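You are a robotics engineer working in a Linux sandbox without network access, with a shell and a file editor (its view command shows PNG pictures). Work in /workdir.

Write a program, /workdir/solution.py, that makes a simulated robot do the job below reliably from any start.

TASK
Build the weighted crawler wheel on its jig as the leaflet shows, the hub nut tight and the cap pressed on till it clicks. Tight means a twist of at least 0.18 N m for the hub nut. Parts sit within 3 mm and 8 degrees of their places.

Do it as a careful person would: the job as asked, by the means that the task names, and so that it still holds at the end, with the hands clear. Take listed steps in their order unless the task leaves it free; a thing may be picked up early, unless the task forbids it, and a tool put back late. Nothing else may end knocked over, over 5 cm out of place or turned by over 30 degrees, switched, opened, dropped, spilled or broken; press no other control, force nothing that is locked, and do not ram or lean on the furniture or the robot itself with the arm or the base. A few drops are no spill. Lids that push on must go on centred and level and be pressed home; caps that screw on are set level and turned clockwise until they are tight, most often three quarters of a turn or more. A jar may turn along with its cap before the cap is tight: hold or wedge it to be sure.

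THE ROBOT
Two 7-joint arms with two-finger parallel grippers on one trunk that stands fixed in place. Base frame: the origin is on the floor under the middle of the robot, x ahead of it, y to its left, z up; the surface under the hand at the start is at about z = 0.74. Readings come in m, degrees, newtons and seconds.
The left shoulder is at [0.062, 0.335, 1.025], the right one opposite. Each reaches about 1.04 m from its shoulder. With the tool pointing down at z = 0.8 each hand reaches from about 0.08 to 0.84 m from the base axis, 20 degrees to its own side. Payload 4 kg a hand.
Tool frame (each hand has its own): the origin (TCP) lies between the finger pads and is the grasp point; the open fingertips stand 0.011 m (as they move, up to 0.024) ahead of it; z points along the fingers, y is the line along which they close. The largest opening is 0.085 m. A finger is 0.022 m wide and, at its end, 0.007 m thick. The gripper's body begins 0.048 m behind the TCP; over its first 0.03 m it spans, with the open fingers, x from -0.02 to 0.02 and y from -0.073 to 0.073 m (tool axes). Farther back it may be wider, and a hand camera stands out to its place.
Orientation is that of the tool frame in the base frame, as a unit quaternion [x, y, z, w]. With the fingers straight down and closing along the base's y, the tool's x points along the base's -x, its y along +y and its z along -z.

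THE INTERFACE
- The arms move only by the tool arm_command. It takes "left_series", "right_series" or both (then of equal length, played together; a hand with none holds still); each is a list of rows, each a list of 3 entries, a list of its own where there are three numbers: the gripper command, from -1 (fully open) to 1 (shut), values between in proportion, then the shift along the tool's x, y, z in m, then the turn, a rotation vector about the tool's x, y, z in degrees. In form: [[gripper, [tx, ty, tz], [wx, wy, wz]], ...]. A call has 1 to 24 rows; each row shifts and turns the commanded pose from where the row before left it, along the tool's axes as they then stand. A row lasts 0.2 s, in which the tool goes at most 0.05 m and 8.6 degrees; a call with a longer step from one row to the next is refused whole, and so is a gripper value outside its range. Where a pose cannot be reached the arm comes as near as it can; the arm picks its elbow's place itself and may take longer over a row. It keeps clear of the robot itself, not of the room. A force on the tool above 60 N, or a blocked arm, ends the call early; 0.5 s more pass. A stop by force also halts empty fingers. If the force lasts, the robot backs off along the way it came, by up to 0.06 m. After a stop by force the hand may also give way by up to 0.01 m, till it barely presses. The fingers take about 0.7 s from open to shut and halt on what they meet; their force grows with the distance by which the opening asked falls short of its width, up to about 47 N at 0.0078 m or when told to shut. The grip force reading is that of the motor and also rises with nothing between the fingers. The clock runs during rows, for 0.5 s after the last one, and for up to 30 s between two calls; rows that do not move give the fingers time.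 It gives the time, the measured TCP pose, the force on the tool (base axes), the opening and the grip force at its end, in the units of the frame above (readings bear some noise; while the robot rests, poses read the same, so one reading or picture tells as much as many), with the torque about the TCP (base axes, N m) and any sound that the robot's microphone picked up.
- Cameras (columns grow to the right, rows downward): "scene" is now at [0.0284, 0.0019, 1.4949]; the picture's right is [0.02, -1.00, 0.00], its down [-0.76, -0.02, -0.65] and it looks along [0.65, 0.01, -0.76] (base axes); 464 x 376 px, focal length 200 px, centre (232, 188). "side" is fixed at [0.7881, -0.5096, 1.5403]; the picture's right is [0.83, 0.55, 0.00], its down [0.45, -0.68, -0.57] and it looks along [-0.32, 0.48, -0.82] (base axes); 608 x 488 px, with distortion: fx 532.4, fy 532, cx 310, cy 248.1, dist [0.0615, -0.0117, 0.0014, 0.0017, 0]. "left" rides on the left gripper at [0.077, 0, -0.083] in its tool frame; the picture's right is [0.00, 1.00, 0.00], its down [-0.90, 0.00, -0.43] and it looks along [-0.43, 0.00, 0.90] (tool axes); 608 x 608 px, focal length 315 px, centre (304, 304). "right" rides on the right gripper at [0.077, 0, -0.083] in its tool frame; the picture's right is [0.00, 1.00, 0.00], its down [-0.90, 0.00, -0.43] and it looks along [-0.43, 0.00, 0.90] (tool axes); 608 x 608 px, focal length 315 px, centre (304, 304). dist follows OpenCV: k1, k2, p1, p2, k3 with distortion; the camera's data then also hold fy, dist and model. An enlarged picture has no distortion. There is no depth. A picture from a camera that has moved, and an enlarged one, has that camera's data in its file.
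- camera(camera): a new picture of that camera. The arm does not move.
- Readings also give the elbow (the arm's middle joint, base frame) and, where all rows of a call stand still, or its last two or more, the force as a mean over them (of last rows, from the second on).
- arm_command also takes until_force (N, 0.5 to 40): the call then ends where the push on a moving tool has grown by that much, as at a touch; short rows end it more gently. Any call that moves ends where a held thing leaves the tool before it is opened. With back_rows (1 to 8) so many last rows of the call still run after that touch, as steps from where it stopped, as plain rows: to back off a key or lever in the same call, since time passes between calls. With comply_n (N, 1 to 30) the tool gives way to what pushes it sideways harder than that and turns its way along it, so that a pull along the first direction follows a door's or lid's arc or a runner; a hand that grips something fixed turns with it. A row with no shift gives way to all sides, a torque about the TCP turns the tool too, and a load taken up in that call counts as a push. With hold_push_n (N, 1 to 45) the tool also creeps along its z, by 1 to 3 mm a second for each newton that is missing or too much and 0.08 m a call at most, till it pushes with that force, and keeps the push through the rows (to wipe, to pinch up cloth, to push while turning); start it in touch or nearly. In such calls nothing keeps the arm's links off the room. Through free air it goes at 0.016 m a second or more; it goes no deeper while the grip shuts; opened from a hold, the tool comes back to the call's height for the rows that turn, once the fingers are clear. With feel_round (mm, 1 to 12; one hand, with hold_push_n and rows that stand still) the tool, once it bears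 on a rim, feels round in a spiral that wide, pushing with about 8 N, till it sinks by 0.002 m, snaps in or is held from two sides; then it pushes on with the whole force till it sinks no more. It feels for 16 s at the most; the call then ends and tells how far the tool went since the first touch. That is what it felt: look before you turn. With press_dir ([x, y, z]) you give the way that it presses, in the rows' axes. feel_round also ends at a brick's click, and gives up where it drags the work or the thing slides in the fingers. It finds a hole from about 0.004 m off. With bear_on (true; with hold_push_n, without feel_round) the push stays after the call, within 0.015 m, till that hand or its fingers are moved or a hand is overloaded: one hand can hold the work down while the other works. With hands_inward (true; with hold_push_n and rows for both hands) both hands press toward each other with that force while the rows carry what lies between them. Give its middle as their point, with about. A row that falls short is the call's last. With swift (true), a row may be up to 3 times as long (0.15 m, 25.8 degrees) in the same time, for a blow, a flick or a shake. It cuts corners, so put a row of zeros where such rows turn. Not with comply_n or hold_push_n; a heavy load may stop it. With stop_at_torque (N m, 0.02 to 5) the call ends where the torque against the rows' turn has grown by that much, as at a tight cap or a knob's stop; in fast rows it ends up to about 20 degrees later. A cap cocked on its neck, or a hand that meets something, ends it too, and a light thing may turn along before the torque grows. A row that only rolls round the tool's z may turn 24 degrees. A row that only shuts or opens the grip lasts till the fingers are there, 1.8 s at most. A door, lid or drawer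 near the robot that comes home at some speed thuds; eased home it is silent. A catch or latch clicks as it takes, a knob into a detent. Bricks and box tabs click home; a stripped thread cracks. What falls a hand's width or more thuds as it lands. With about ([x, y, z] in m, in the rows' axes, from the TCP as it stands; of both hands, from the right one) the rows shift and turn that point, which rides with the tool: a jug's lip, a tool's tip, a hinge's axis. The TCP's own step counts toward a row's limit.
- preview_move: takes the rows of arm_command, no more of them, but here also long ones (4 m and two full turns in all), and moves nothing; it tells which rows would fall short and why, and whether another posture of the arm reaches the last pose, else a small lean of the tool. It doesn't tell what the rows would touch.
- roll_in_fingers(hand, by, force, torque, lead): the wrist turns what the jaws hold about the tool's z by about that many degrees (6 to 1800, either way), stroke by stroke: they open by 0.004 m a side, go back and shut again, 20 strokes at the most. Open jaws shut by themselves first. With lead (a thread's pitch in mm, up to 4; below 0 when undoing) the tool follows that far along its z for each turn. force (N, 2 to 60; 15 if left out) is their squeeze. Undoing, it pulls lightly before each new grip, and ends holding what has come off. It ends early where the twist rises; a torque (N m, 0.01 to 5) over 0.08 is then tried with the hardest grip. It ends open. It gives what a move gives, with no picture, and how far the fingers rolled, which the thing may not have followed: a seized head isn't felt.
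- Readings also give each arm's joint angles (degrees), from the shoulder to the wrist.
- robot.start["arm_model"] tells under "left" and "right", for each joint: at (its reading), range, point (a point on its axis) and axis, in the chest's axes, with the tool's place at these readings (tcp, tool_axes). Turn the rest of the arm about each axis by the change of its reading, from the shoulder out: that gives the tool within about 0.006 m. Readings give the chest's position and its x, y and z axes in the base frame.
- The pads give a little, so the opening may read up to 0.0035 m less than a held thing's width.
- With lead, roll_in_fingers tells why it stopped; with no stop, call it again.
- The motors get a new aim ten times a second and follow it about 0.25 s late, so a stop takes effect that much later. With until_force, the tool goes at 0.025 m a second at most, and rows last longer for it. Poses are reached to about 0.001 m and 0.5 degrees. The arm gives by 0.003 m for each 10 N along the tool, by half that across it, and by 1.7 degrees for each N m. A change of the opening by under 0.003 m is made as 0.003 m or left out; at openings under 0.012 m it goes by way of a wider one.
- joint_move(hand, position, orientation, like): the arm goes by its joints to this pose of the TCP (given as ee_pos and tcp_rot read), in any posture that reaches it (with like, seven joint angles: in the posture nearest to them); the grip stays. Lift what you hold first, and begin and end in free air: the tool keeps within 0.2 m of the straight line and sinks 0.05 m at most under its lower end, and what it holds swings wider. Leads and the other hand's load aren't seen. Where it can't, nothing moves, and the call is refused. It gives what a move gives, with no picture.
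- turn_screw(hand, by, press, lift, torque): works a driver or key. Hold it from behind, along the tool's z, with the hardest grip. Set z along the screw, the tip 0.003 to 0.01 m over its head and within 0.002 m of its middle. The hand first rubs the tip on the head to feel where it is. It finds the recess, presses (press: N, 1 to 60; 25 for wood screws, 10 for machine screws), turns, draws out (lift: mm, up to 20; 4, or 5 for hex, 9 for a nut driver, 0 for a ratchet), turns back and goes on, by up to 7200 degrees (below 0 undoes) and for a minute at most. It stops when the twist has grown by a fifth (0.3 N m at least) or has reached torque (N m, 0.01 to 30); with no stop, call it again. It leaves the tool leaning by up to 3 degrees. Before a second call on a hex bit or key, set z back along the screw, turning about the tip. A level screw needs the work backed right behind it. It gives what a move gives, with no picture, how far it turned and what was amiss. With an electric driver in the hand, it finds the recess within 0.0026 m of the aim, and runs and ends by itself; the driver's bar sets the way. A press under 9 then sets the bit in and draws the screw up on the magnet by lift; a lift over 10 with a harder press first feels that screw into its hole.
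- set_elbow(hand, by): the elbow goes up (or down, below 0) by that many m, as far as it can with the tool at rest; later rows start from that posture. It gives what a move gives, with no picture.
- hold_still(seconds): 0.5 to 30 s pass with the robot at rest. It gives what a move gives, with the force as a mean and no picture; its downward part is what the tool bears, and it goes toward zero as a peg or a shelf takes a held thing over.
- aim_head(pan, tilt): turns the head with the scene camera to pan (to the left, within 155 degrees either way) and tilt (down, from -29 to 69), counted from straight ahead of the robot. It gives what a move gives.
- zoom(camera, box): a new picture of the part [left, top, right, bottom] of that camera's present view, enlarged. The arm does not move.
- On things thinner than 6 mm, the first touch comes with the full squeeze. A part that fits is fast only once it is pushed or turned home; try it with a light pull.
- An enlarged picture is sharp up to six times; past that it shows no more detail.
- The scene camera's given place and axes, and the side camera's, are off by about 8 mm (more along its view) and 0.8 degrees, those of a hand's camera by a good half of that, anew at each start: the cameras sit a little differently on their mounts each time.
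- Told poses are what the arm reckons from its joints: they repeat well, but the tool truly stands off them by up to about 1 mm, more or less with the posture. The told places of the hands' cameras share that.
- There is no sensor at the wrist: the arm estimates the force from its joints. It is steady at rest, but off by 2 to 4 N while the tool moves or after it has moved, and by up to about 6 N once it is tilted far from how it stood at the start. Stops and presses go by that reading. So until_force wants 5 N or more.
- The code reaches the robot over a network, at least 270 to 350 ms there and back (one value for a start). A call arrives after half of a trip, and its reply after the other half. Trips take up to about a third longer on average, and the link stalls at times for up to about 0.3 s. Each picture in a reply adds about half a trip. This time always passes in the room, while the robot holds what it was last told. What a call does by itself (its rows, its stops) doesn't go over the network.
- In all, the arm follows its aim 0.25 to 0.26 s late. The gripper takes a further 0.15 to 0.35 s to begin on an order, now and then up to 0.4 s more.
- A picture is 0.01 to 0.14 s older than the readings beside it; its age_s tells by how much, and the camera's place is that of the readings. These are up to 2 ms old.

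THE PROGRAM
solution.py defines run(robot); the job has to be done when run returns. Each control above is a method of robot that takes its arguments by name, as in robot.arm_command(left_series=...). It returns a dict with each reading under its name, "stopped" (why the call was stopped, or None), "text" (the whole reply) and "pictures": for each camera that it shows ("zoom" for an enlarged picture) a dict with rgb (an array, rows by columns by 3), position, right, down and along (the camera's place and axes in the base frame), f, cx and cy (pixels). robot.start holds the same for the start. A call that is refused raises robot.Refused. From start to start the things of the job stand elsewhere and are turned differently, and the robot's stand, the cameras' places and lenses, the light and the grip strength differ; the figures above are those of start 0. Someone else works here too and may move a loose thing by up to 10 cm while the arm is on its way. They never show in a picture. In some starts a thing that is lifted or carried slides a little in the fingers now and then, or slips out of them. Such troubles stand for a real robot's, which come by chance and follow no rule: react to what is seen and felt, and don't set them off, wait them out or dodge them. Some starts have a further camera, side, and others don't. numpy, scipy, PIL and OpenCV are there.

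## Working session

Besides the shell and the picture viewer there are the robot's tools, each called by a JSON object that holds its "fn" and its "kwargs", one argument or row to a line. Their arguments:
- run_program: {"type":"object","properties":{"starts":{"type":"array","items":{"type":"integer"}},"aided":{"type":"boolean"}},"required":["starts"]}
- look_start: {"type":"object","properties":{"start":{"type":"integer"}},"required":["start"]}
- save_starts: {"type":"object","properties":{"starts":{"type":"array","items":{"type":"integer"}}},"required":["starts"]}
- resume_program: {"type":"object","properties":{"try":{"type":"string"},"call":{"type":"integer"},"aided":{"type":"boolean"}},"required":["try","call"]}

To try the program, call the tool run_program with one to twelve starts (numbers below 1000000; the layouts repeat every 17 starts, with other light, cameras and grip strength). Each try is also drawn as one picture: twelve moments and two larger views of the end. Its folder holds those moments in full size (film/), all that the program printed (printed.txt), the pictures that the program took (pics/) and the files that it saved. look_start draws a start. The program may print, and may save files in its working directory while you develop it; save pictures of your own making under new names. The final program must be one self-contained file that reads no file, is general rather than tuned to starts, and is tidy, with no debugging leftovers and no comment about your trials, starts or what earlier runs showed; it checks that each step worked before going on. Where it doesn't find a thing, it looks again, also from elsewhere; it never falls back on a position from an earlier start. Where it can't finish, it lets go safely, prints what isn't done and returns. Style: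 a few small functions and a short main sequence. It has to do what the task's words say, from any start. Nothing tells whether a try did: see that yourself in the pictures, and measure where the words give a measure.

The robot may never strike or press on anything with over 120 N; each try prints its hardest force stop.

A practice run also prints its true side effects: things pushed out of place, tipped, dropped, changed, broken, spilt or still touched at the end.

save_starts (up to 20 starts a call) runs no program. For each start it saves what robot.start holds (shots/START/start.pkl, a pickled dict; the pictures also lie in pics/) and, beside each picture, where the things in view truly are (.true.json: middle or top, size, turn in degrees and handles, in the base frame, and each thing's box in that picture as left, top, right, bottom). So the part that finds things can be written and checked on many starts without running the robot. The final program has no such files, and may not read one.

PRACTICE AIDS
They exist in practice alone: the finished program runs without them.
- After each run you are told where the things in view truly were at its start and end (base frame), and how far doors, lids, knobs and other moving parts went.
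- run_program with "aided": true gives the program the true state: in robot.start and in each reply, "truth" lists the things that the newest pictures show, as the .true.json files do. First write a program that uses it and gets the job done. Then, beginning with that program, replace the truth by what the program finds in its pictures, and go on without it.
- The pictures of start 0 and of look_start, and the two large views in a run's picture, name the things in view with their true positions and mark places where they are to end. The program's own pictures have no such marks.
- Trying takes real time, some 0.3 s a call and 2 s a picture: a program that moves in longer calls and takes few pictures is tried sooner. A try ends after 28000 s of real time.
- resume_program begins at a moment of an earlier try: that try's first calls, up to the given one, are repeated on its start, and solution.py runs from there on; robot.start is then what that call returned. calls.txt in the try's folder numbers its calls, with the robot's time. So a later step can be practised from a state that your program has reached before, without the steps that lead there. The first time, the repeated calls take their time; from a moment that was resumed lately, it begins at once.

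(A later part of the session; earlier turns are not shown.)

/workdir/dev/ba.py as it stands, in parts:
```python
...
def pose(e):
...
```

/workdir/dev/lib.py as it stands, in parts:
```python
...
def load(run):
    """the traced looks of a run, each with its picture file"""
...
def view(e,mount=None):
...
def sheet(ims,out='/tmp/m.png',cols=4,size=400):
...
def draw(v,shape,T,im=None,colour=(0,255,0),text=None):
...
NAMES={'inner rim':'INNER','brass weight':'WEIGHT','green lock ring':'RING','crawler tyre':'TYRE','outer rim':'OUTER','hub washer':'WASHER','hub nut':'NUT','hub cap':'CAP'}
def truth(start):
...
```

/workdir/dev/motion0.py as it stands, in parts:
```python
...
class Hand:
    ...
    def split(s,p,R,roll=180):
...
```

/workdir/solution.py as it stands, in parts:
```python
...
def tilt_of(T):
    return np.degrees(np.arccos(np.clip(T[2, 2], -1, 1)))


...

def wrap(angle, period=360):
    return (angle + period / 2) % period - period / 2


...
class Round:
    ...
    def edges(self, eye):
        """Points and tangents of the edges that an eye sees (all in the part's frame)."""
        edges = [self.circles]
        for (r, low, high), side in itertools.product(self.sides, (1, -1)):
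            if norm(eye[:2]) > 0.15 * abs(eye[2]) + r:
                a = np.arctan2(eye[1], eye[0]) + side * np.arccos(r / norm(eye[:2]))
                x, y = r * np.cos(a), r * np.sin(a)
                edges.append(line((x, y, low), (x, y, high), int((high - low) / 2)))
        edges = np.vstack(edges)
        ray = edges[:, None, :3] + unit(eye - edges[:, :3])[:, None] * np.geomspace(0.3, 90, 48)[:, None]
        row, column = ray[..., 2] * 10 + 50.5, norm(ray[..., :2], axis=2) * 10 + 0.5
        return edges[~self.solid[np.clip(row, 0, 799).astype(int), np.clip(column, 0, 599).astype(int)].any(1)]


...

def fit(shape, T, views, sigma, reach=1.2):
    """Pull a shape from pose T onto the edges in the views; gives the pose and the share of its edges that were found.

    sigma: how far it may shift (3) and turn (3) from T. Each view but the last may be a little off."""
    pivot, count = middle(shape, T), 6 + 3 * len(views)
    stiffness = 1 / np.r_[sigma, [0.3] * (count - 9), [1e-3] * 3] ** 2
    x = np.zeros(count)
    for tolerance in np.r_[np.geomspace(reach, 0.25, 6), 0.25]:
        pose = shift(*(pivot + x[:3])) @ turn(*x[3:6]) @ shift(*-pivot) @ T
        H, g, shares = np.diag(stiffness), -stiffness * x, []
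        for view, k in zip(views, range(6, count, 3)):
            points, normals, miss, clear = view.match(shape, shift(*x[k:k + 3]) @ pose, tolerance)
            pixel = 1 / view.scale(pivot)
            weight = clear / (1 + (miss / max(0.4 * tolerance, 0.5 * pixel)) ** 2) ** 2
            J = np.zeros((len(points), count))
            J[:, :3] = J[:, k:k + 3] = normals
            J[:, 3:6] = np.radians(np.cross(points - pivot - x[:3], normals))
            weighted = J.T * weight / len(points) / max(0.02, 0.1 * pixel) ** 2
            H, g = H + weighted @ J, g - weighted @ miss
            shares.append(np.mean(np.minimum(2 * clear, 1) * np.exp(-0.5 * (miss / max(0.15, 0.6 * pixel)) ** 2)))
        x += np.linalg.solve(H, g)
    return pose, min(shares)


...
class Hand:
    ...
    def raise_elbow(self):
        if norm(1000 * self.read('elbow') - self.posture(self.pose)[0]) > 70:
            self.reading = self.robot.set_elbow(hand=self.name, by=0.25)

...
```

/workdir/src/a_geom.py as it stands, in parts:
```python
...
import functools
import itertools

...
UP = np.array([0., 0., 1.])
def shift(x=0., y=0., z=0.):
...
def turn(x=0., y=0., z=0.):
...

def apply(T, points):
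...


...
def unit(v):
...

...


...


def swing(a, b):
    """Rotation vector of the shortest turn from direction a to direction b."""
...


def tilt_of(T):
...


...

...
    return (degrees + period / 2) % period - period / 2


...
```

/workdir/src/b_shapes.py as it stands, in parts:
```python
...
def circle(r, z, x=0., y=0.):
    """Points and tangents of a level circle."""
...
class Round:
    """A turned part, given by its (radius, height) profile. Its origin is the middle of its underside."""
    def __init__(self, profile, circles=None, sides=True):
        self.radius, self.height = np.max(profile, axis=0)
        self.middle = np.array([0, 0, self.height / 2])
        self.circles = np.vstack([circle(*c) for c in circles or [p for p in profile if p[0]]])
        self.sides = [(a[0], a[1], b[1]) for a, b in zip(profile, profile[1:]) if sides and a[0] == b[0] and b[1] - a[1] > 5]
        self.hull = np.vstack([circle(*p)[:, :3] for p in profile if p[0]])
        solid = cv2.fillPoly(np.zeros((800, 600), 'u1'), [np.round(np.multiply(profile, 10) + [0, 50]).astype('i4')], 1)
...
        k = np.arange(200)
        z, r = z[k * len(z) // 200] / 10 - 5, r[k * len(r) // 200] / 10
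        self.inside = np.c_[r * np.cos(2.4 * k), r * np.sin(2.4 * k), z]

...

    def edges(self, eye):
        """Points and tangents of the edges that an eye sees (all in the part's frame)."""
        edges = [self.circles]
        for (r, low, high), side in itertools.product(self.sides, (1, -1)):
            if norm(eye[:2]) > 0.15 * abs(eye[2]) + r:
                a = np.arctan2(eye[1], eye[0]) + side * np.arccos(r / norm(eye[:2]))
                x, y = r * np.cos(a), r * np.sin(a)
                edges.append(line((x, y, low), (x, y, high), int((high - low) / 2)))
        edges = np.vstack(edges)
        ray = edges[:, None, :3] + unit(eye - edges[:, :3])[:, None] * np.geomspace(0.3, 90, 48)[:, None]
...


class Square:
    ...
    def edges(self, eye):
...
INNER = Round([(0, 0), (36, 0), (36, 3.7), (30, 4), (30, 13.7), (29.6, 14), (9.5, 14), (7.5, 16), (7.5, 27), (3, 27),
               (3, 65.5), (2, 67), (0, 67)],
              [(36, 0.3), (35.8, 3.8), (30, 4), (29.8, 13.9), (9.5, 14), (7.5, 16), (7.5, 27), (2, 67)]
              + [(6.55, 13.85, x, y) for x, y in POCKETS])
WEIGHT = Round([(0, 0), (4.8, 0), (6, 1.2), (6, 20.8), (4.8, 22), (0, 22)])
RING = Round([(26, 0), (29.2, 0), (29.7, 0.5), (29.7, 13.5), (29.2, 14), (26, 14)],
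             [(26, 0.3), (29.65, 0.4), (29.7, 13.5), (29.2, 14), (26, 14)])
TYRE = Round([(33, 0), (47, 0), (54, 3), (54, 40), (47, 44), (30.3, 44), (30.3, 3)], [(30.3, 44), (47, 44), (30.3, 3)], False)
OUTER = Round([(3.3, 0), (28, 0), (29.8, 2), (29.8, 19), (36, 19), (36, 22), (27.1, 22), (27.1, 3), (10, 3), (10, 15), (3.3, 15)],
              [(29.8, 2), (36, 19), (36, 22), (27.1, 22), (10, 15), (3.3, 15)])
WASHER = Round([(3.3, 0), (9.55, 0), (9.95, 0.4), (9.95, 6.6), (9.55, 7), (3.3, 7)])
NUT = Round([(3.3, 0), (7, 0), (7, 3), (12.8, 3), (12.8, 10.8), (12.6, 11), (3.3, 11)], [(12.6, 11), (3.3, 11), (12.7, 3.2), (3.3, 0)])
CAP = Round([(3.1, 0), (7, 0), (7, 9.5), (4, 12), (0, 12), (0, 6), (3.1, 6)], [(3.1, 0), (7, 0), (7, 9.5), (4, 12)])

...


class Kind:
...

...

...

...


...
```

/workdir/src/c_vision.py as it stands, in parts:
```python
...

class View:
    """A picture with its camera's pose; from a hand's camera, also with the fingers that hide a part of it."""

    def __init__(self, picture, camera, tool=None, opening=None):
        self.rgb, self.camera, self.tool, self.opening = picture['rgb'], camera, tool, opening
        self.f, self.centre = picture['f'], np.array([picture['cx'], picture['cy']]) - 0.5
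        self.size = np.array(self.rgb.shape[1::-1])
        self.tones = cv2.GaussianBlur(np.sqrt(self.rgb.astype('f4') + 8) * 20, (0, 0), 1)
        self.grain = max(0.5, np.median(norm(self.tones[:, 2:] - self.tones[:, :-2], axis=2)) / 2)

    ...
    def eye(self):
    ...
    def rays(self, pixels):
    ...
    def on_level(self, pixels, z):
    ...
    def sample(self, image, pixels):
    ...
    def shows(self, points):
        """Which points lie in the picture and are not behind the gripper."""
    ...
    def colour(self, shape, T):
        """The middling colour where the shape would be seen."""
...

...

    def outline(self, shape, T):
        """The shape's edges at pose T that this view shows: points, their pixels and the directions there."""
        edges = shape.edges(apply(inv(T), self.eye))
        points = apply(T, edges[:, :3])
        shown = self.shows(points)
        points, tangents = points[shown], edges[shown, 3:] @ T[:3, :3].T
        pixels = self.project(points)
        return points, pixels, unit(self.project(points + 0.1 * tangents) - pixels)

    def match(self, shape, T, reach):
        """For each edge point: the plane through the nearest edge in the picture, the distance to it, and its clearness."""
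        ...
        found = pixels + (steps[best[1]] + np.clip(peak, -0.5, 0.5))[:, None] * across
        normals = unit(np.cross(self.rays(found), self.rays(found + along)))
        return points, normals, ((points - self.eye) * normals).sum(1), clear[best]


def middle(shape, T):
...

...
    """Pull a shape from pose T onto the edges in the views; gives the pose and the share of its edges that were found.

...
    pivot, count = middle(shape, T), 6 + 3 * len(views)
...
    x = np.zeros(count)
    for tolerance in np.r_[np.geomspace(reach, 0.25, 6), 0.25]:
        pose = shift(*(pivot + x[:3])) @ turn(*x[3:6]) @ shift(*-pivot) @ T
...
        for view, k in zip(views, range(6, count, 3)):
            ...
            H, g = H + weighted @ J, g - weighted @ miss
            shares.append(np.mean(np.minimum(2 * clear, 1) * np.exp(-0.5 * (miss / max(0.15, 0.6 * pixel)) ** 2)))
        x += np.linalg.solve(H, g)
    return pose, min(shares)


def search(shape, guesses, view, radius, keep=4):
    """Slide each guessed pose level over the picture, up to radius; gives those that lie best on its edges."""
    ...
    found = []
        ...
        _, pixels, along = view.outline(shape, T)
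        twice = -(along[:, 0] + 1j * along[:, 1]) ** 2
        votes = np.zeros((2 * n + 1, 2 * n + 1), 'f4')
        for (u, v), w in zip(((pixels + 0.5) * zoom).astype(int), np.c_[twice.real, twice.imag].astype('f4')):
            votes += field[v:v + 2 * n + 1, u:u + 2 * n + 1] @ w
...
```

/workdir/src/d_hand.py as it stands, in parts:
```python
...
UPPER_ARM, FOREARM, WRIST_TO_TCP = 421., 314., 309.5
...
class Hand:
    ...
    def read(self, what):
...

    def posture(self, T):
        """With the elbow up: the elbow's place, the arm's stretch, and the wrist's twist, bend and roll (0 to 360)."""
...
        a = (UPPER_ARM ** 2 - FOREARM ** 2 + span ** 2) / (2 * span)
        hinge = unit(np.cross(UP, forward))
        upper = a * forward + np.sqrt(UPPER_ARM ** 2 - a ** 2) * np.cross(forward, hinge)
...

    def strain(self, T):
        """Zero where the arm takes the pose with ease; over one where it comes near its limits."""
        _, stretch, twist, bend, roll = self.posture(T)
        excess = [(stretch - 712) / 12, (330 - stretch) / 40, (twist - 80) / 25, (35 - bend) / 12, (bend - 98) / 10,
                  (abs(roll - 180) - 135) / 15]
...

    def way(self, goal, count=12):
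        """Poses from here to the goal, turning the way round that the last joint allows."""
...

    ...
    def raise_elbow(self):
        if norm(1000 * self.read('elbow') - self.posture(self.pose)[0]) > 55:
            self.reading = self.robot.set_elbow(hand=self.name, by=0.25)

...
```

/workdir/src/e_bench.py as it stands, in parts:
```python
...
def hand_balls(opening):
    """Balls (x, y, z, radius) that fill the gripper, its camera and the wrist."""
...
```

View /tmp/m.png

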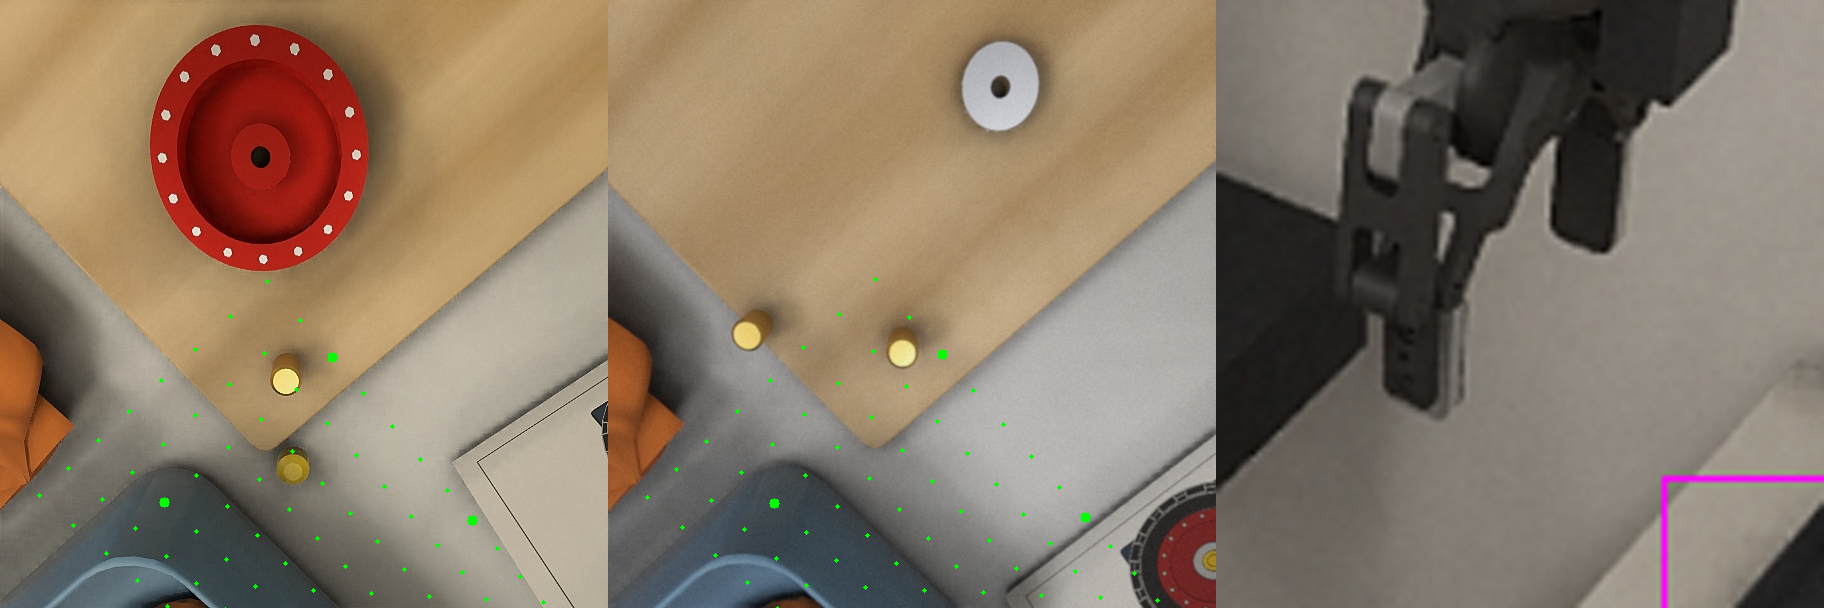

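```bash
cd /workdir; python3 - <<'E'
s=open('src/a_geom.py').read()
s=s.replace("import functools\n","import collections\nimport functools\n")
s=s.replace('''def apply(T, points):
    return np.asarray(points, float) @ T[:3, :3].T + T[:3, 3]
''','''def apply(T, points):
    """Points moved by a pose, or by each of a stack of poses."""
    return np.asarray(points, float) @ np.swapaxes(T[..., :3, :3], -1, -2) + (T[..., None, :3, 3] if T.ndim > 2 else T[:3, 3])
''')
s=s.replace('''def swing(a, b):
    """Rotation vector of the shortest turn from direction a to direction b."""
    axis = np.cross(a, b)
    return unit(axis) * np.degrees(np.arctan2(norm(axis), a @ b))
''','''def dot(a, b):
    return (a * b).sum(-1)


def angle(a, b):
    return np.degrees(np.arctan2(norm(np.cross(a, b), axis=-1), dot(a, b)))


def swing(a, b):
    """Rotation vector of the shortest turn from direction a to direction b."""
    return unit(np.cross(a, b)) * angle(a, b)
''')
s=s.replace("return np.degrees(np.arccos(np.clip(T[2, 2], -1, 1)))","return angle(T[:3, 2], UP)")
s=s.replace("def wrap(angle, period=360):\n    return (angle + period / 2)","def wrap(degrees, period=360):\n    return (degrees + period / 2)")
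open('src/a_geom.py','w').write(s)

s=open('src/b_shapes.py').read()
i=s.index("        solid = cv2.fillPoly"); j=s.index("    def edges(self, eye):")
s=s[:i]+'''        self.hull = np.vstack([circle(*p)[:, :3] for p in profile if p[0]])
        solid = cv2.fillPoly(np.zeros((800, 600), 'u1'), [np.round(np.multiply(profile, 10) + [0, 50]).astype('i4')], 1)
        self.depths = (cv2.distanceTransform(1 - solid, cv2.DIST_L2, 0) - cv2.distanceTransform(solid, cv2.DIST_L2, 0)) / 10
        z, r = np.nonzero(self.depths < -1)
        k = np.arange(200)
        z, r = z[k * len(z) // 200] / 10 - 5, r[k * len(r) // 200] / 10
        self.inside = np.c_[r * np.cos(2.4 * k), r * np.sin(2.4 * k), z]

    def distance(self, points):
        """How far points of the part's frame are from its surface; below zero inside it."""
        r, z = np.hypot(points[..., 0], points[..., 1]), points[..., 2]
        near_r, near_z = np.minimum(r, self.radius + 4), np.clip(z, -4, self.height + 4)
        depth = self.depths[(near_z * 10 + 50.5).astype(int), (near_r * 10 + 0.5).astype(int)]
        return depth + np.hypot(r - near_r, z - near_z)

'''+s[j:]
s=s.replace('''        row, column = ray[..., 2] * 10 + 50.5, norm(ray[..., :2], axis=2) * 10 + 0.5
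        return edges[~self.solid[np.clip(row, 0, 799).astype(int), np.clip(column, 0, 599).astype(int)].any(1)]
''','''        return edges[self.distance(ray).min(1) > -0.15]
''')
s+='''
STUD = Round([(0, 51), (3, 51), (3, 65.5), (2, 67), (0, 67)], [(2, 67), (3, 65.5)])


class Kind:
    """A sort of part: its shape and colour, and how it is gripped.

    tints: the ranges of its red, green / red and blue / red. The fingers close on a width, between the two heights of
    band, with their tips no lower than floor; on a wall, that far from the part's axis. symmetry: the turn about its
    axis after which it fits its seat again. Parts that roll may be found lying on their side."""

    def __init__(self, name, shape, tints, width, band, floor, wall=0., gap=12., squeeze=9., symmetry=15, rolls=False, count=1):
        self.name, self.shape, self.tints, self.width, self.band, self.floor = name, shape, np.array(tints), width, band, floor
        self.wall, self.gap, self.squeeze, self.symmetry, self.rolls, self.count = wall, gap, squeeze, symmetry, rolls, count

    def coloured_like(self, rgb):
        tint = np.r_[rgb[0], rgb[1:] / rgb[0]]
        return bool(np.all((self.tints[:, 0] <= tint) & (tint <= self.tints[:, 1])))


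GREY = [(0.85, 1.2), (0.7, 1.3)]
INNER_RIM = Kind('inner rim', INNER, [(60, 300)] + GREY, 15, (16, 27), 17, symmetry=90)
BRASS_WEIGHT = Kind('brass weight', WEIGHT, [(50, 300), (0.55, 1.06), (0.1, 1.02)], 12, (1.2, 20.8), 11.5, rolls=True, count=4)
LOCK_RING = Kind('lock ring', RING, [(0, 300), (1.25, 5), (0.5, 2)], 59.4, (0.5, 13.5), 3, squeeze=6)
CRAWLER_TYRE = Kind('tyre', TYRE, [(0, 110), (0.75, 1.3), (0.6, 1.4)], 25.5, (3, 41), 31, wall=41, gap=9)
OUTER_RIM = Kind('outer rim', OUTER, [(40, 300), (0, 0.58), (0, 0.58)], 20, (3, 15), 7, gap=6)
HUB_WASHER = Kind('hub washer', WASHER, [(0, 150), (1.3, 5), (2.2, 12)], 19.9, (0.4, 6.6), 1.5)
HUB_NUT = Kind('hub nut', NUT, [(50, 300)] + GREY, 25.6, (3, 11), 3)
HUB_CAP = Kind('hub cap', CAP, [(70, 300), (0.72, 1.06), (0.05, 0.58)], 14, (0, 9.5), 2, rolls=True)
LARGE_KINDS, SMALL_KINDS = [CRAWLER_TYRE, OUTER_RIM, LOCK_RING, INNER_RIM], [HUB_NUT, HUB_WASHER, HUB_CAP, BRASS_WEIGHT]
'''
open('src/b_shapes.py','w').write(s)

s=open('src/c_vision.py').read()
s=s.replace('''def fit(shape, T, views, sigma, reach=1.2):''','''def fit(shape, T, views, sigma, reach=1.2, axes=np.eye(4)):''')
s=s.replace('''    sigma: how far it may shift (3) and turn (3) from T. Each view but the last may be a little off."""
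    pivot, count = middle(shape, T), 6 + 3 * len(views)
    stiffness = 1 / np.r_[sigma, [0.3] * (count - 9), [1e-3] * 3] ** 2
''','''    sigma: how far it may shift along and turn about the axes. Each view but the last may be a little off."""
    pivot, count = middle(shape, T), 6 + 3 * len(views)
    frame = np.kron(np.eye(count // 3), axes[:3, :3])
    stiffness = frame / np.r_[sigma, [0.3] * (count - 9), [1e-3] * 3] ** 2 @ frame.T
''')
s=s.replace("H, g, shares = np.diag(stiffness), -stiffness * x, []","H, g, shares = stiffness, -stiffness @ x, []")
s=s.replace('''    def outline(self, shape, T):''','''    def knots(self, point):
        """The pixels round which edges of all directions crowd, as they do on a small thing."""
        scale = self.scale(point)
        spread = cv2.GaussianBlur(np.dstack([self.field, norm(self.field, axis=2)]), (0, 0), 6 * scale)
        crowding = (spread[..., 2] - norm(spread[..., :2], axis=2)) * scale
        window = np.ones((2 * int(9 * scale) + 1,) * 2)
        return np.argwhere((crowding > 0.5) & (crowding == cv2.dilate(crowding, window)))[:, ::-1]

    def outline(self, shape, T):''')
open('src/c_vision.py','w').write(s)

s=open('src/d_hand.py').read()
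i=s.index("    def posture(self, T):"); j=s.index("    def way(self")
s=s[:i]+'''    def posture(self, T):
        """With the elbow up: the elbow's place, the arm's stretch, and the wrist's twist, bend and roll (0 to 360)."""
        x, y, z, tcp = np.moveaxis(T[..., :3, :], -1, 0)
        line = tcp - WRIST_TO_TCP * z - self.shoulder
        stretch, forward = norm(line, axis=-1), unit(line)
        span = np.clip(stretch, 150, UPPER_ARM + FOREARM - 1)[..., None]
        a = (UPPER_ARM ** 2 - FOREARM ** 2 + span ** 2) / (2 * span)
        hinge = unit(np.cross(UP, forward))
        upper = a * forward + np.sqrt(UPPER_ARM ** 2 - a ** 2) * np.cross(forward, hinge)
        forearm = span * forward - upper
        wrist = np.cross(forearm, z)
        roll = np.degrees(np.arctan2(-dot(wrist, x), dot(wrist, y))) % 360
        return self.shoulder + upper, stretch, angle(hinge, wrist), angle(forearm, z), roll

    def strain(self, T):
        """Zero where the arm takes the pose with ease; over one where it comes near its limits."""
        _, stretch, twist, bend, roll = self.posture(T)
        excess = [(stretch - 712) / 12, (330 - stretch) / 40, (twist - 80) / 25, (35 - bend) / 12, (bend - 98) / 10,
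                  (abs(roll - 180) - 135) / 15]
        return np.sum(np.maximum(excess, 0) ** 2, axis=0)

'''+s[j:]
s=s.replace("[0]) > 70:","[0]) > 55:")
open('src/d_hand.py','w').write(s)
E
cat > src/f_scene.py <<'E'


# ---------------------------------------------------------------- what stands on the table

Part = collections.namedtuple('Part', 'kind pose share', defaults=[1.])
TABLE, BOARD = -16., -10.
SLABS = [(112, 250, BOARD), (49, 49, -4), (45, 45, 0)]


def laid(shape, orientation, place, ground):
    """The shape in that orientation with its middle over the place, lowered till it touches the ground."""
    T = shift(*(place - middle(shape, orientation))) @ orientation
    hull = apply(T, shape.hull)
    return shift(z=np.max(ground(hull) - hull[:, 2])) @ T


class Scene:
    """The jig's plate, the parts fitted on it (in the plate's frame) and the loose parts seen round it."""

    def __init__(self, plate):
        self.plate, self.fitted, self.loose = plate, [], []

    def at(self, x=0., y=0., z=0.):
        return apply(self.plate, [x, y, z])

    def ground(self, points):
        """The height of the table, the board, the jig or the wheel's broad top under the points."""
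        x, y, _ = np.moveaxis(abs(apply(inv(self.plate), points)), -1, 0)
        level = np.max([np.where((x < a) & (y < b), top, TABLE) for a, b, top in SLABS], axis=0)
        for kind, T, _ in self.fitted:
            if kind in DECKS:
                level = np.where(np.hypot(x, y) < DECKS[kind][0], np.maximum(level, T[2, 3] + DECKS[kind][1]), level)
        return level + self.plate[2, 3]

    def room(self, points, without=None):
        """How far the points are from the nearest thing."""
        p = apply(inv(self.plate), points)
        nearest = p[..., 2] - TABLE
        for half_x, half_y, top in SLABS:
            out = np.stack([abs(p[..., 0]) - half_x, abs(p[..., 1]) - half_y, p[..., 2] - top], -1)
            nearest = np.minimum(nearest, norm(np.maximum(out, 0), axis=-1) + np.minimum(out.max(-1), 0))
        for part in self.fitted:
            nearest = np.minimum(nearest, part.kind.shape.distance(apply(inv(part.pose), p)))
        for part in self.loose:
            if part is not without:
                nearest = np.minimum(nearest, part.kind.shape.distance(apply(inv(part.pose), points)) - 2)
        return nearest

    def elbow_room(self, points):
        """How far the points are from the surroundings, where unknown things may stand: the farther out, the taller."""
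        x, y, z = np.moveaxis(apply(inv(self.plate), points), -1, 0)
        behind = 0.94 * (170 - x) + 0.34 * (z - TABLE)
        beside = np.maximum(268 - abs(y), z - TABLE - np.clip(x - 20, 40, 110) - np.maximum(abs(y) - 400, 0))
        return np.minimum(behind, beside)

    def risk(self, tools, opening, without=None):
        """For each tool pose, a cost that grows as the hand comes near anything."""
        balls = hand_balls(opening)
        points = apply(tools, balls[:, :3])
        room = (self.room(points, without) - balls[:, 3]).min(-1)
        spare = (self.elbow_room(points) - balls[:, 3]).min(-1)
        return 4 * np.maximum(1 - room, 0) ** 2 + 2 * np.exp(-np.maximum(room, 0) / 4) + (np.maximum(12 - spare, 0) / 12) ** 2

    def resting(self, kind, place):
        """The ways in which a part may rest at about that place."""
        shape, orientations = kind.shape, [turn(z=a) for a in range(0, 90 if kind.symmetry == 90 else 1, 15)]
        levels = np.unique(self.ground(place + circle(shape.radius + 10, 0)[:, :3]).round(1))
        poses = [shift(*place[:2], level) @ R for level in levels for R in orientations]
        if len(levels) > 1:
            tilts = (12, 22, 32) if shape.radius < 20 else (5, 10)
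            poses += [laid(shape, turn(z=a) @ turn(y=tilt) @ R, place, lambda _: levels[0])
                      for tilt, a, R in itertools.product(tilts, range(0, 360, 45), orientations[::2])]
        if kind.rolls:
            poses += [laid(shape, turn(z=a) @ turn(y=90), place, self.ground) for a in range(0, 360, 15)]
        return poses

    def identify(self, kind, view, place, radius=10.):
        """The part of that kind that best explains the edges and the colour seen near the place, or None."""
        guesses = [T for T in search(kind.shape, self.resting(kind, place), view, radius, 2) if kind.coloured_like(view.colour(kind.shape, T))]
        fits = [Part(kind, *fit(kind.shape, T, [view], [5, 5, 1.5, 4, 4, 8])) for T in guesses]
        return max((part for part in fits if part.share > 0.33), key=lambda part: part.share, default=None)

    def hides(self, view, point, parts):
        """Whether one of the parts stands in the line of sight to the point, or close to it."""
        ray = point + unit(view.eye - point) * np.arange(0., 100, 3)[:, None]
        return any(part.kind.shape.distance(apply(inv(part.pose), ray)).min() < 3 for part in parts)

    def scan(self, view, reach=0.):
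        """Bring the list of loose parts up to date from a view; reach widens the field in which they are sought."""
        def in_field(point):
            x, y, _ = abs(apply(inv(self.plate), point))
            return x < 160 + reach and y < 270 + reach and np.hypot(x, y) > 10

        def in_view(point, margin):
            return view.shows(point + circle(margin, 0)[:, :3]).all()

        level, found = self.plate[2, 3], []
        wheel = [Part(kind, self.plate @ T) for kind, T, _ in self.fitted]
        wanted = [kind for kind in LARGE_KINDS + SMALL_KINDS if sum(part.kind is kind for part in wheel) < kind.count]
        centre = view.on_level(view.size / 2, level + BOARD)
        for kind in (kind for kind in wanted if kind in LARGE_KINDS):
            rough = search(kind.shape, [shift(*centre)], view, view.size[0] / 2 / view.scale(centre))[0]
            found.append(self.identify(kind, view, rough[:3, 3], 14))
        found = [part for part in found if part and in_field(part.pose[:3, 3])]
        for place in view.on_level(view.knots(centre), level - 5):
            if in_field(place) and in_view(place, 6) and not self.hides(view, place, wheel + [p for p in found if p and p.kind in LARGE_KINDS]):
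                found += [self.identify(kind, view, place, kind.shape.radius + 3) for kind in wanted if kind in SMALL_KINDS]
        kept = [part for part in self.loose if not in_view(part.pose[:3, 3], part.kind.shape.radius + 10)]
        self.loose = []
        for part in sorted(kept + [part for part in found if part], key=lambda part: -part.share - (part.kind in LARGE_KINDS)):
            if all(norm(middle(part.kind.shape, part.pose) - middle(other.kind.shape, other.pose))
                   > 0.8 * (part.kind.shape.radius + other.kind.shape.radius) for other in self.loose):
                self.loose.append(part)


DECKS = {INNER_RIM: (30, 14), CRAWLER_TYRE: (54, 44)}
E
cat > /tmp/t3.py <<'E'
exec(open('/workdir/dev/lib.py').read())
import time
SH={v:k for k,v in dict(INNER=INNER,WEIGHT=WEIGHT,RING=RING,TYRE=TYRE,OUTER=OUTER,WASHER=WASHER,NUT=NUT,CAP=CAP).items()}
for run in sys.argv[1:]:
    run=os.path.basename(run); n=int(run.split('start')[1]); d=load(run); tr=truth(n); t0=time.time()
    sc=Scene(None)
    for e in d['log']:
        if e['tag']!='survey': continue
        sc.plate=d[e['hand']][1]@shift(z=-7.5); sc.scan(view(e))
    out=[];used=set()
    for t in tr:
        X=np.array(t['centre'])*1000; k=NAMES[t['name']]
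        m=[i for i,p in enumerate(sc.loose) if SH[p.kind.shape]==k and norm(middle(p.kind.shape,p.pose)-X)<9]
        if m:
            used.add(m[0]); p=sc.loose[m[0]]; out.append('%s%.2f'%(k[:2],p.share)+('(tilt %d/%d)'%(tilt_of(p.pose),t['tilt']) if abs(tilt_of(p.pose)-t['tilt'])>6 else ''))
        else: out.append('MISS_'+k+str(apply(inv(sc.plate),X).round()))
    print(n,' '.join(out),'%.0fs'%(time.time()-t0))
    print('     false:',' '.join('%s%.2f%s'%(SH[p.kind.shape],p.share,apply(inv(sc.plate),p.pose[:3,3]).round()[:2].astype(int)) for i,p in enumerate(sc.loose) if i not in used))
E
ls -d runs/007_* | xargs -P2 -n6 python3 /tmp/t3.py
```

```text
14 IN0.43 WE0.89 WE0.74 WE0.76 WE0.74 RI0.73 TY0.87 OU0.83 WA0.67 NU0.67 CA0.90 15s
     false: CAP0.49[-102   29] CAP0.49[-102   -6] WEIGHT0.45[ 57 206] CAP0.43[-36 207] CAP0.43[-83 237] WEIGHT0.37[ 43 107] WEIGHT0.34[  84 -163]
17 MISS_INNER[-131.    4.   21.] WE0.68 WE0.83 WE0.73 WE0.78 RI0.71 TY0.93 OU0.80 WA0.59(tilt 12/0) NU0.78 CA0.82 15s
     false: CAP0.62[-113  152] CAP0.59[-113  235] WEIGHT0.46[-133   47] WEIGHT0.42[ 55 192] NUT0.40[-131    8] WEIGHT0.35[-143   31] WEIGHT0.35[-141   -7] WEIGHT0.34[38 52] WEIGHT0.34[-91 -60]
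18 IN0.72 WE0.42(tilt 9/0) WE0.88 WE0.69 WE0.58 RI0.73 TY0.89 OU0.82 WA0.72 NU0.76 CA0.83 14s
     false: CAP0.66[33 44] CAP0.66[44 33] CAP0.63[ 44 -38] CAP0.59[-105 -163] CAP0.58[-112 -140] CAP0.45[-102  106] CAP0.45[-102    1] WEIGHT0.44[ 60 206] WEIGHT0.36[-102  198]
19 IN0.70 WE0.65 WE0.71 WE0.97 WE0.52 RI0.72 TY0.89 OU0.78 WA0.60 NU0.56 CA0.86 13s
     false: CAP0.64[31 45] CAP0.60[-112  -13] CAP0.59[-40  45] CAP0.53[-105   67] NUT0.50[-42 252] CAP0.45[-66  23] CAP0.44[-84 230] CAP0.40[-32 130] WEIGHT0.36[ -37 -257] WEIGHT0.36[ 38 205] CAP0.35[-43 -46]
20 IN0.59 WE0.72 WE0.64 WE0.80 WE0.79 RI0.75 TY0.48(tilt 9/0) OU0.84 WA0.73 NU0.82 CA0.83 12s
     false: CAP0.58[33 44] CAP0.49[-96 232] CAP0.43[-102 -164]
21 IN0.65 WE0.83(tilt 12/0) WE0.86 WE0.86 WE0.87 RI0.66 TY0.83 OU0.84 WA0.63 NU0.92 CA0.90 13s
     false: WEIGHT0.35[-112 -159]
22 IN0.50 WE0.73 WE0.80 WE0.79 WE0.81 RI0.65 TY0.91 OU0.85 WA0.71 NU0.81 CA0.91 14s
     false: CAP0.64[-103   11] CAP0.63[35 44] WEIGHT0.44[ 59 238] CAP0.43[-102   31] CAP0.36[ 54 235] WEIGHT0.34[-111   36] CAP0.33[ 24 235]
23 IN0.56 WE0.66 WE0.71 WE0.65 WE0.67 RI0.74 TY0.89 OU0.74 WA0.64 NU0.65 CA0.55 16s
     false: CAP0.70[44 33] CAP0.61[-112   70] CAP0.58[-112  166] CAP0.44[-102   44] CAP0.44[-109  232] CAP0.42[32 45]
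24 IN0.77 WE0.63 WE0.82 WE0.73 WE0.77 RI0.79 TY0.90 OU0.87 WA0.74 NU0.75 CA0.88 11s
     false: CAP0.64[-112 -111] WEIGHT0.34[-47  47]
25 IN0.72 WE0.68 WE0.66 WE0.84 WE0.74 RI0.72 TY0.92 OU0.79 WA0.61(tilt 11/0) NU0.71 CA0.74 16s
     false: CAP0.64[31 45] CAP0.45[-103  142] WEIGHT0.43[ 44 240] WEIGHT0.36[-92 248] WEIGHT0.35[-116  -94] WEIGHT0.35[-94 157]
26 MISS_INNER[-138.   -2.   21.] WE0.80 WE0.86 WE0.89 WE0.80 RI0.70 TY0.88 OU0.88 WA0.61 NU0.67 CA0.89 13s
     false: CAP0.67[45 34] CAP0.57[-112  235] CAP0.53[32 45] WEIGHT0.47[-143   15] CAP0.45[-37 192] CAP0.45[-102   43] WEIGHT0.44[-131  -20] CAP0.44[ 32 -45] WEIGHT0.44[-117    6] WEIGHT0.42[-128    8] WEIGHT0.41[ 50 211] WEIGHT0.34[-117  -40]
27 IN0.60 WE0.70 WE0.77 WE0.86 WE0.73 RI0.72 TY0.90 OU0.86 WA0.60 NU0.77 CA0.76 16s
     false: CAP0.67[32 43] WEIGHT0.53[-113   50] CAP0.48[-101  145] CAP0.42[-84 224] CAP0.39[-101  230] WEIGHT0.38[-118   56] WEIGHT0.36[-76 246]
```

```bash
cd /workdir; python3 - <<'E'
s=open('src/c_vision.py').read()
s=s.replace('''        normals = unit(np.cross(self.rays(found), self.rays(found + along)))
        return points, normals, ((points - self.eye) * normals).sum(1), clear[best]
''','''        normals = unit(np.cross(self.rays(found), self.rays(found + along)))
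        aligned = dot(unit(self.sample(self.field, found[None])[0]), doubled(across))
        return points, normals, dot(points - self.eye, normals), clear[best] * np.clip(2.5 * aligned - 1, 0, 1)
''')
s=s.replace('''class View:
''','''def doubled(directions):
    """Unit vectors in a picture at twice the angle, so that opposite directions become the same."""
    u, v = directions.T
    return np.c_[u * u - v * v, 2 * u * v].astype('f4')


class View:
''')
s=s.replace('''        twice = -(along[:, 0] + 1j * along[:, 1]) ** 2
''','')
s=s.replace("np.c_[twice.real, twice.imag].astype('f4')):","-doubled(along)):")
s=s.replace('''            shares.append(np.mean(np.minimum(2 * clear, 1) * np.exp(-0.5 * (miss / max(0.15, 0.6 * pixel)) ** 2)))
''','''            found = np.minimum(2 * clear, 1) * np.exp(-0.5 * (miss / max(0.15, 0.6 * pixel)) ** 2)
            ways = (normals @ view.camera[:3, :2] @ [[1, 0.7, 0, -0.7], [0, 0.7, 1, 0.7]]) ** 4
            shares.append(np.min(found @ ways / (ways.sum(0) + 0.5)))
''')
s=s.replace("gives the pose and the share of its edges that were found.","gives the pose and the share of its edges found, in the worst direction.")
open('src/c_vision.py','w').write(s)
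s=open('src/b_shapes.py').read()
s=s.replace("(0.72, 1.06), (0.05, 0.58)]","(0.76, 1.06), (0.05, 0.48)]")
open('src/b_shapes.py','w').write(s)
E
ls -d runs/007_* | xargs -P2 -n6 python3 /tmp/t3.py
cat > /tmp/t4.py <<'E'
exec(open('/workdir/dev/lib.py').read())
ims=[]
for run,kind in (('007_start17',INNER_RIM),('007_start26',INNER_RIM),('007_start20',CRAWLER_TYRE)):
    d=load(run)
    es=[e for e in d['log'] if e['tag']=='survey']
    for e in ([es[3],es[7]] if kind is INNER_RIM else es[:3]):
        v=view(e); sc=Scene(d[e['hand']][1]@shift(z=-7.5))
        centre=v.on_level(v.size/2,746)
        rough=search(kind.shape,[shift(*centre)],v,v.size[0]/2/v.scale(centre))[0]
        p=sc.identify(kind,v,rough[:3,3],14)
        im=draw(v,kind.shape,rough,colour=(255,0,0))
        ims.append(draw(v,kind.shape,p and p.pose,im,text=str(p and round(p.share,2))))
sheet(ims,cols=4,size=450)
E
python3 /tmp/t4.py
```

```text
22 IN0.38 WE0.64 WE0.72 WE0.71 WE0.77 RI0.60 TY0.88 OU0.81 WA0.62(tilt 24/31) NU0.70 CA0.85 12s
     false: 
23 IN0.50 WE0.59 WE0.62 WE0.63 WE0.59 RI0.68 TY0.86 OU0.72 WA0.57 NU0.52 CA0.45 15s
     false: 
24 IN0.73 WE0.52 WE0.77 WE0.62 WE0.68 RI0.72 TY0.88 OU0.84 WA0.68 NU0.67 CA0.84 12s
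     false: 
25 IN0.68 WE0.62 WE0.61 WE0.71 WE0.62 RI0.67 TY0.87 OU0.75 WA0.56(tilt 12/0) NU0.66 CA0.66 16s
     false: 
26 MISS_INNER[-138.   -2.   21.] WE0.67 WE0.79 WE0.83 WE0.73 RI0.68 TY0.85 OU0.83 WA0.58 NU0.50 CA0.78 13s
     false: WEIGHT0.36[-143   15] WEIGHT0.33[-118    2]
27 IN0.52 WE0.61 WE0.62 WE0.80 WE0.65 RI0.68 TY0.85 OU0.81 WA0.56 NU0.63 CA0.71 16s
     false: 
14 IN0.42 WE0.81 WE0.61 WE0.65 WE0.64 RI0.68 TY0.83 OU0.76 WA0.57 NU0.60 CA0.82 16s
     false: 
17 MISS_INNER[-131.    4.   21.] WE0.59 WE0.63 WE0.62 WE0.64 RI0.68 TY0.91 OU0.71 WA0.57(tilt 12/0) NU0.74 CA0.73 17s
     false: 
18 IN0.67 WE0.35(tilt 9/0) WE0.74 WE0.54 WE0.55 RI0.69 TY0.85 OU0.76 WA0.63 NU0.66 CA0.75 15s
     false: 
19 IN0.66 WE0.54 WE0.60 WE0.93 WE0.43 RI0.68 TY0.86 OU0.73 WA0.54 NU0.51 CA0.81 13s
     false: 
20 IN0.46 WE0.59 WE0.58 WE0.71 WE0.71 RI0.69 TY0.43(tilt 8/0) OU0.81 WA0.65 NU0.78 CA0.75 12s
     false: 
21 IN0.58 WE0.69(tilt 12/0) WE0.82 WE0.79 WE0.78 RI0.65 TY0.79 OU0.79 WA0.60 NU0.81 CA0.81 13s
     false: 
```

View /tmp/m.png

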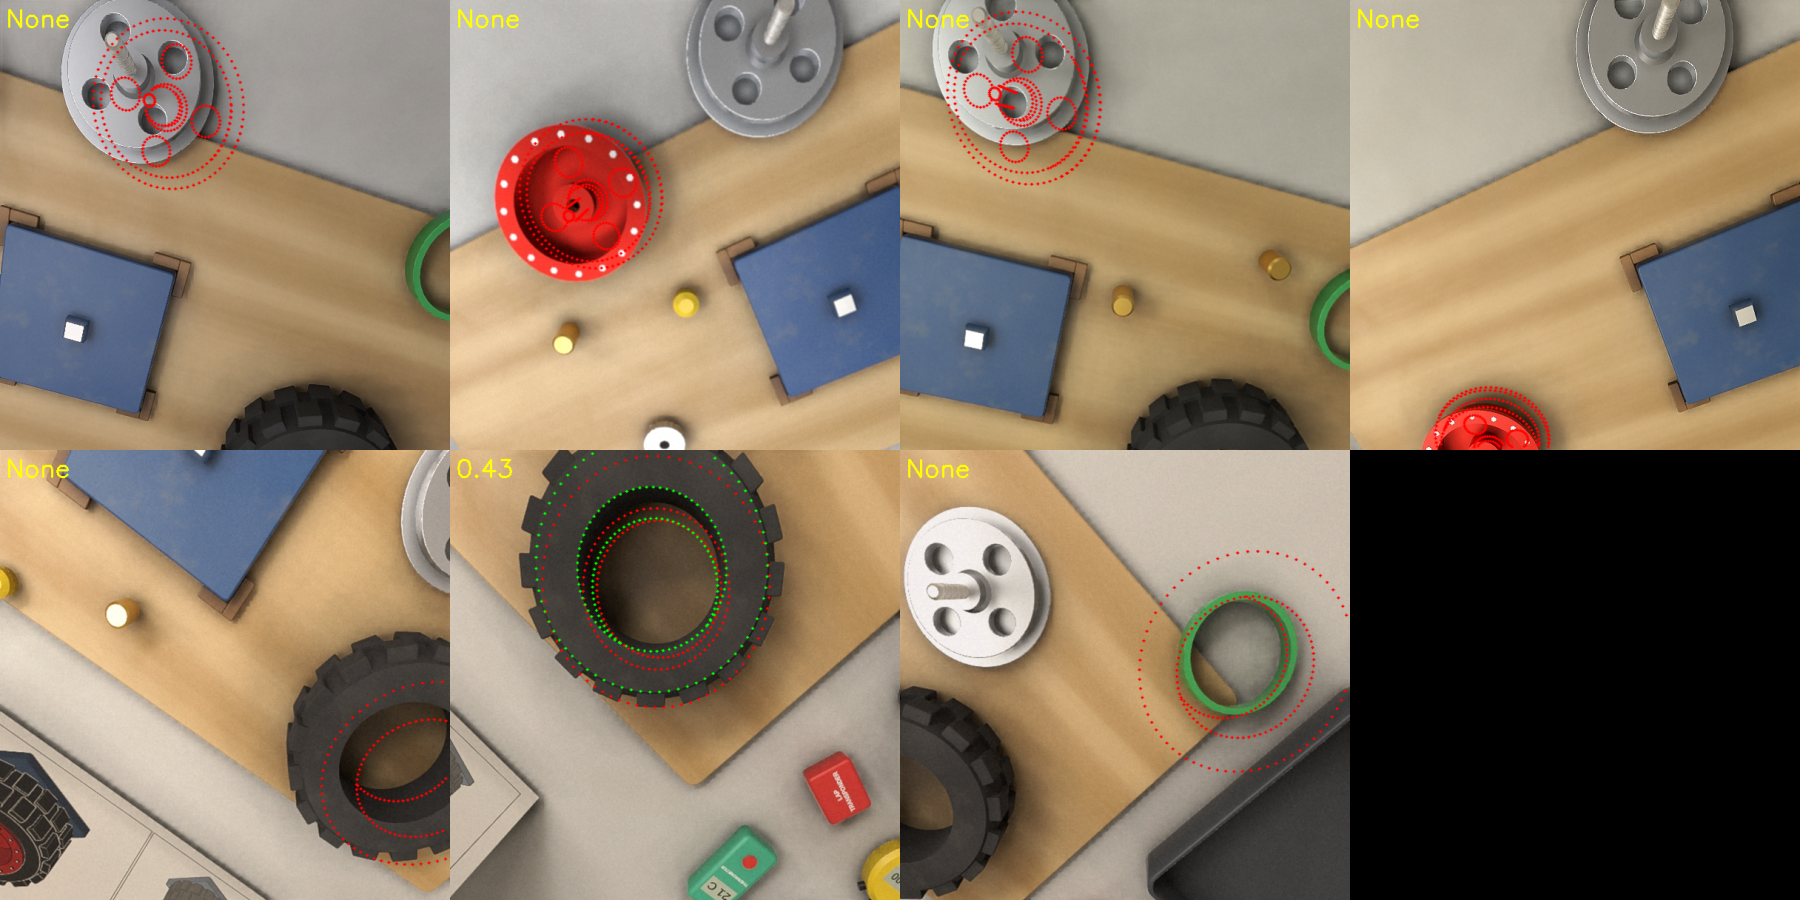

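```bash
cd /workdir; python3 - <<'E'
s=open('src/f_scene.py').read()
s=s.replace('''        for kind in (kind for kind in wanted if kind in LARGE_KINDS):
            rough = search(kind.shape, [shift(*centre)], view, view.size[0] / 2 / view.scale(centre))[0]
            found.append(self.identify(kind, view, rough[:3, 3], 14))
''','''        grid = view.on_level(view.size * list(itertools.product((0.5, 0.3, 0.7, 0.1, 0.9), repeat=2)), level + BOARD)
        for kind in (kind for kind in wanted if kind in LARGE_KINDS):
            for rough in search(kind.shape, [shift(*place) for place in grid], view, 0.11 * view.size[0] / view.scale(centre), 3):
                if kind.coloured_like(view.colour(kind.shape, rough)):
                    found.append(self.identify(kind, view, rough[:3, 3]))
''')
open('src/f_scene.py','w').write(s)
E
ls -d runs/007_* | xargs -P2 -n6 python3 /tmp/t3.py | grep -v 'false: $'; python3 -m cProfile -s cumtime /tmp/t3.py runs/007_start20 | head -30 | tail -22
```

```text
22 IN0.45 WE0.64 WE0.72 WE0.71 WE0.77 RI0.68 TY0.94 OU0.81 WA0.62(tilt 24/31) NU0.70 CA0.85 13s
23 IN0.49 WE0.59 WE0.62 WE0.63 WE0.59 RI0.69 TY0.86 OU0.72 WA0.57 NU0.52 CA0.45 16s
24 IN0.74 WE0.52 WE0.77 WE0.62 WE0.68 RI0.72 TY0.88 OU0.84 WA0.68 NU0.67 CA0.84 12s
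25 IN0.68 WE0.62 WE0.61 WE0.71 WE0.62 RI0.67 TY0.87 OU0.75 WA0.56(tilt 12/0) NU0.66 CA0.66 17s
26 IN0.40 WE0.67 WE0.79 WE0.83 WE0.73 RI0.68 TY0.85 OU0.83 WA0.58 NU0.50 CA0.78 13s
27 IN0.52 WE0.61 WE0.62 WE0.80 WE0.65 RI0.69 TY0.85 OU0.81 WA0.56 NU0.63 CA0.71 15s
14 IN0.39 WE0.81 WE0.61 WE0.65 WE0.64 RI0.70 TY0.87 OU0.76 WA0.57 NU0.60 CA0.82 17s
17 IN0.52 WE0.59 WE0.63 WE0.62 WE0.64 RI0.68 TY0.91 OU0.71 WA0.57(tilt 12/0) NU0.74 CA0.73 15s
18 IN0.68 WE0.35(tilt 9/0) WE0.74 WE0.54 WE0.55 RI0.69 TY0.88 OU0.85 WA0.63 NU0.66 CA0.75 15s
19 IN0.68 WE0.54 WE0.60 WE0.93 WE0.43 RI0.61 TY0.86 OU0.73 WA0.54 NU0.51 CA0.81 14s
20 IN0.46 WE0.59 WE0.58 WE0.71 WE0.71 RI0.69 TY0.80 OU0.82 WA0.65 NU0.78 CA0.75 13s
21 IN0.59 WE0.69(tilt 12/0) WE0.82 WE0.79 WE0.78 RI0.63 TY0.80 OU0.85 WA0.60 NU0.81 CA0.81 13s
        1    0.006    0.006   15.499   15.499 t3.py:1(<module>)
        8    0.006    0.001   14.620    1.828 f_scene.py:88(scan)
      213    3.820    0.018   11.426    0.054 c_vision.py:155(search)
      181    0.008    0.000   11.038    0.061 f_scene.py:77(identify)
     6662    0.138    0.000    7.515    0.001 c_vision.py:94(outline)
     6662    1.205    0.000    4.306    0.001 b_shapes.py:38(edges)
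     7218    0.598    0.000    2.622    0.000 c_vision.py:63(shows)
      133    0.123    0.001    1.988    0.015 c_vision.py:128(fit)
      931    0.120    0.000    1.688    0.002 c_vision.py:103(match)
     6785    1.315    0.000    1.463    0.000 b_shapes.py:31(distance)
       72    0.004    0.000    1.328    0.018 __init__.py:1(<module>)
   198024    1.288    0.000    1.288    0.000 {method 'reduce' of 'numpy.ufunc' objects}
    13086    0.080    0.000    0.853    0.000 b_shapes.py:11(line)
    26694    0.237    0.000    0.782    0.000 c_vision.py:44(project)
    52272    0.301    0.000    0.674    0.000 _linalg.py:557(inv)
   173232    0.625    0.000    0.625    0.000 c_vision.py:75(<genexpr>)
        1    0.004    0.004    0.594    0.594 <string>:1(<module>)
    57501    0.235    0.000    0.564    0.000 _linalg.py:2623(norm)
    64742    0.031    0.000    0.525    0.000 {method 'min' of 'numpy.ndarray' objects}
    75041    0.378    0.000    0.516    0.000 a_geom.py:28(apply)
    649/8    0.003    0.000    0.516    0.064 <frozen importlib._bootstrap>:1349(_find_and_load)
    647/8    0.002    0.000    0.515    0.064 <frozen importlib._bootstrap>:1304(_find_and_load_unlocked)
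```

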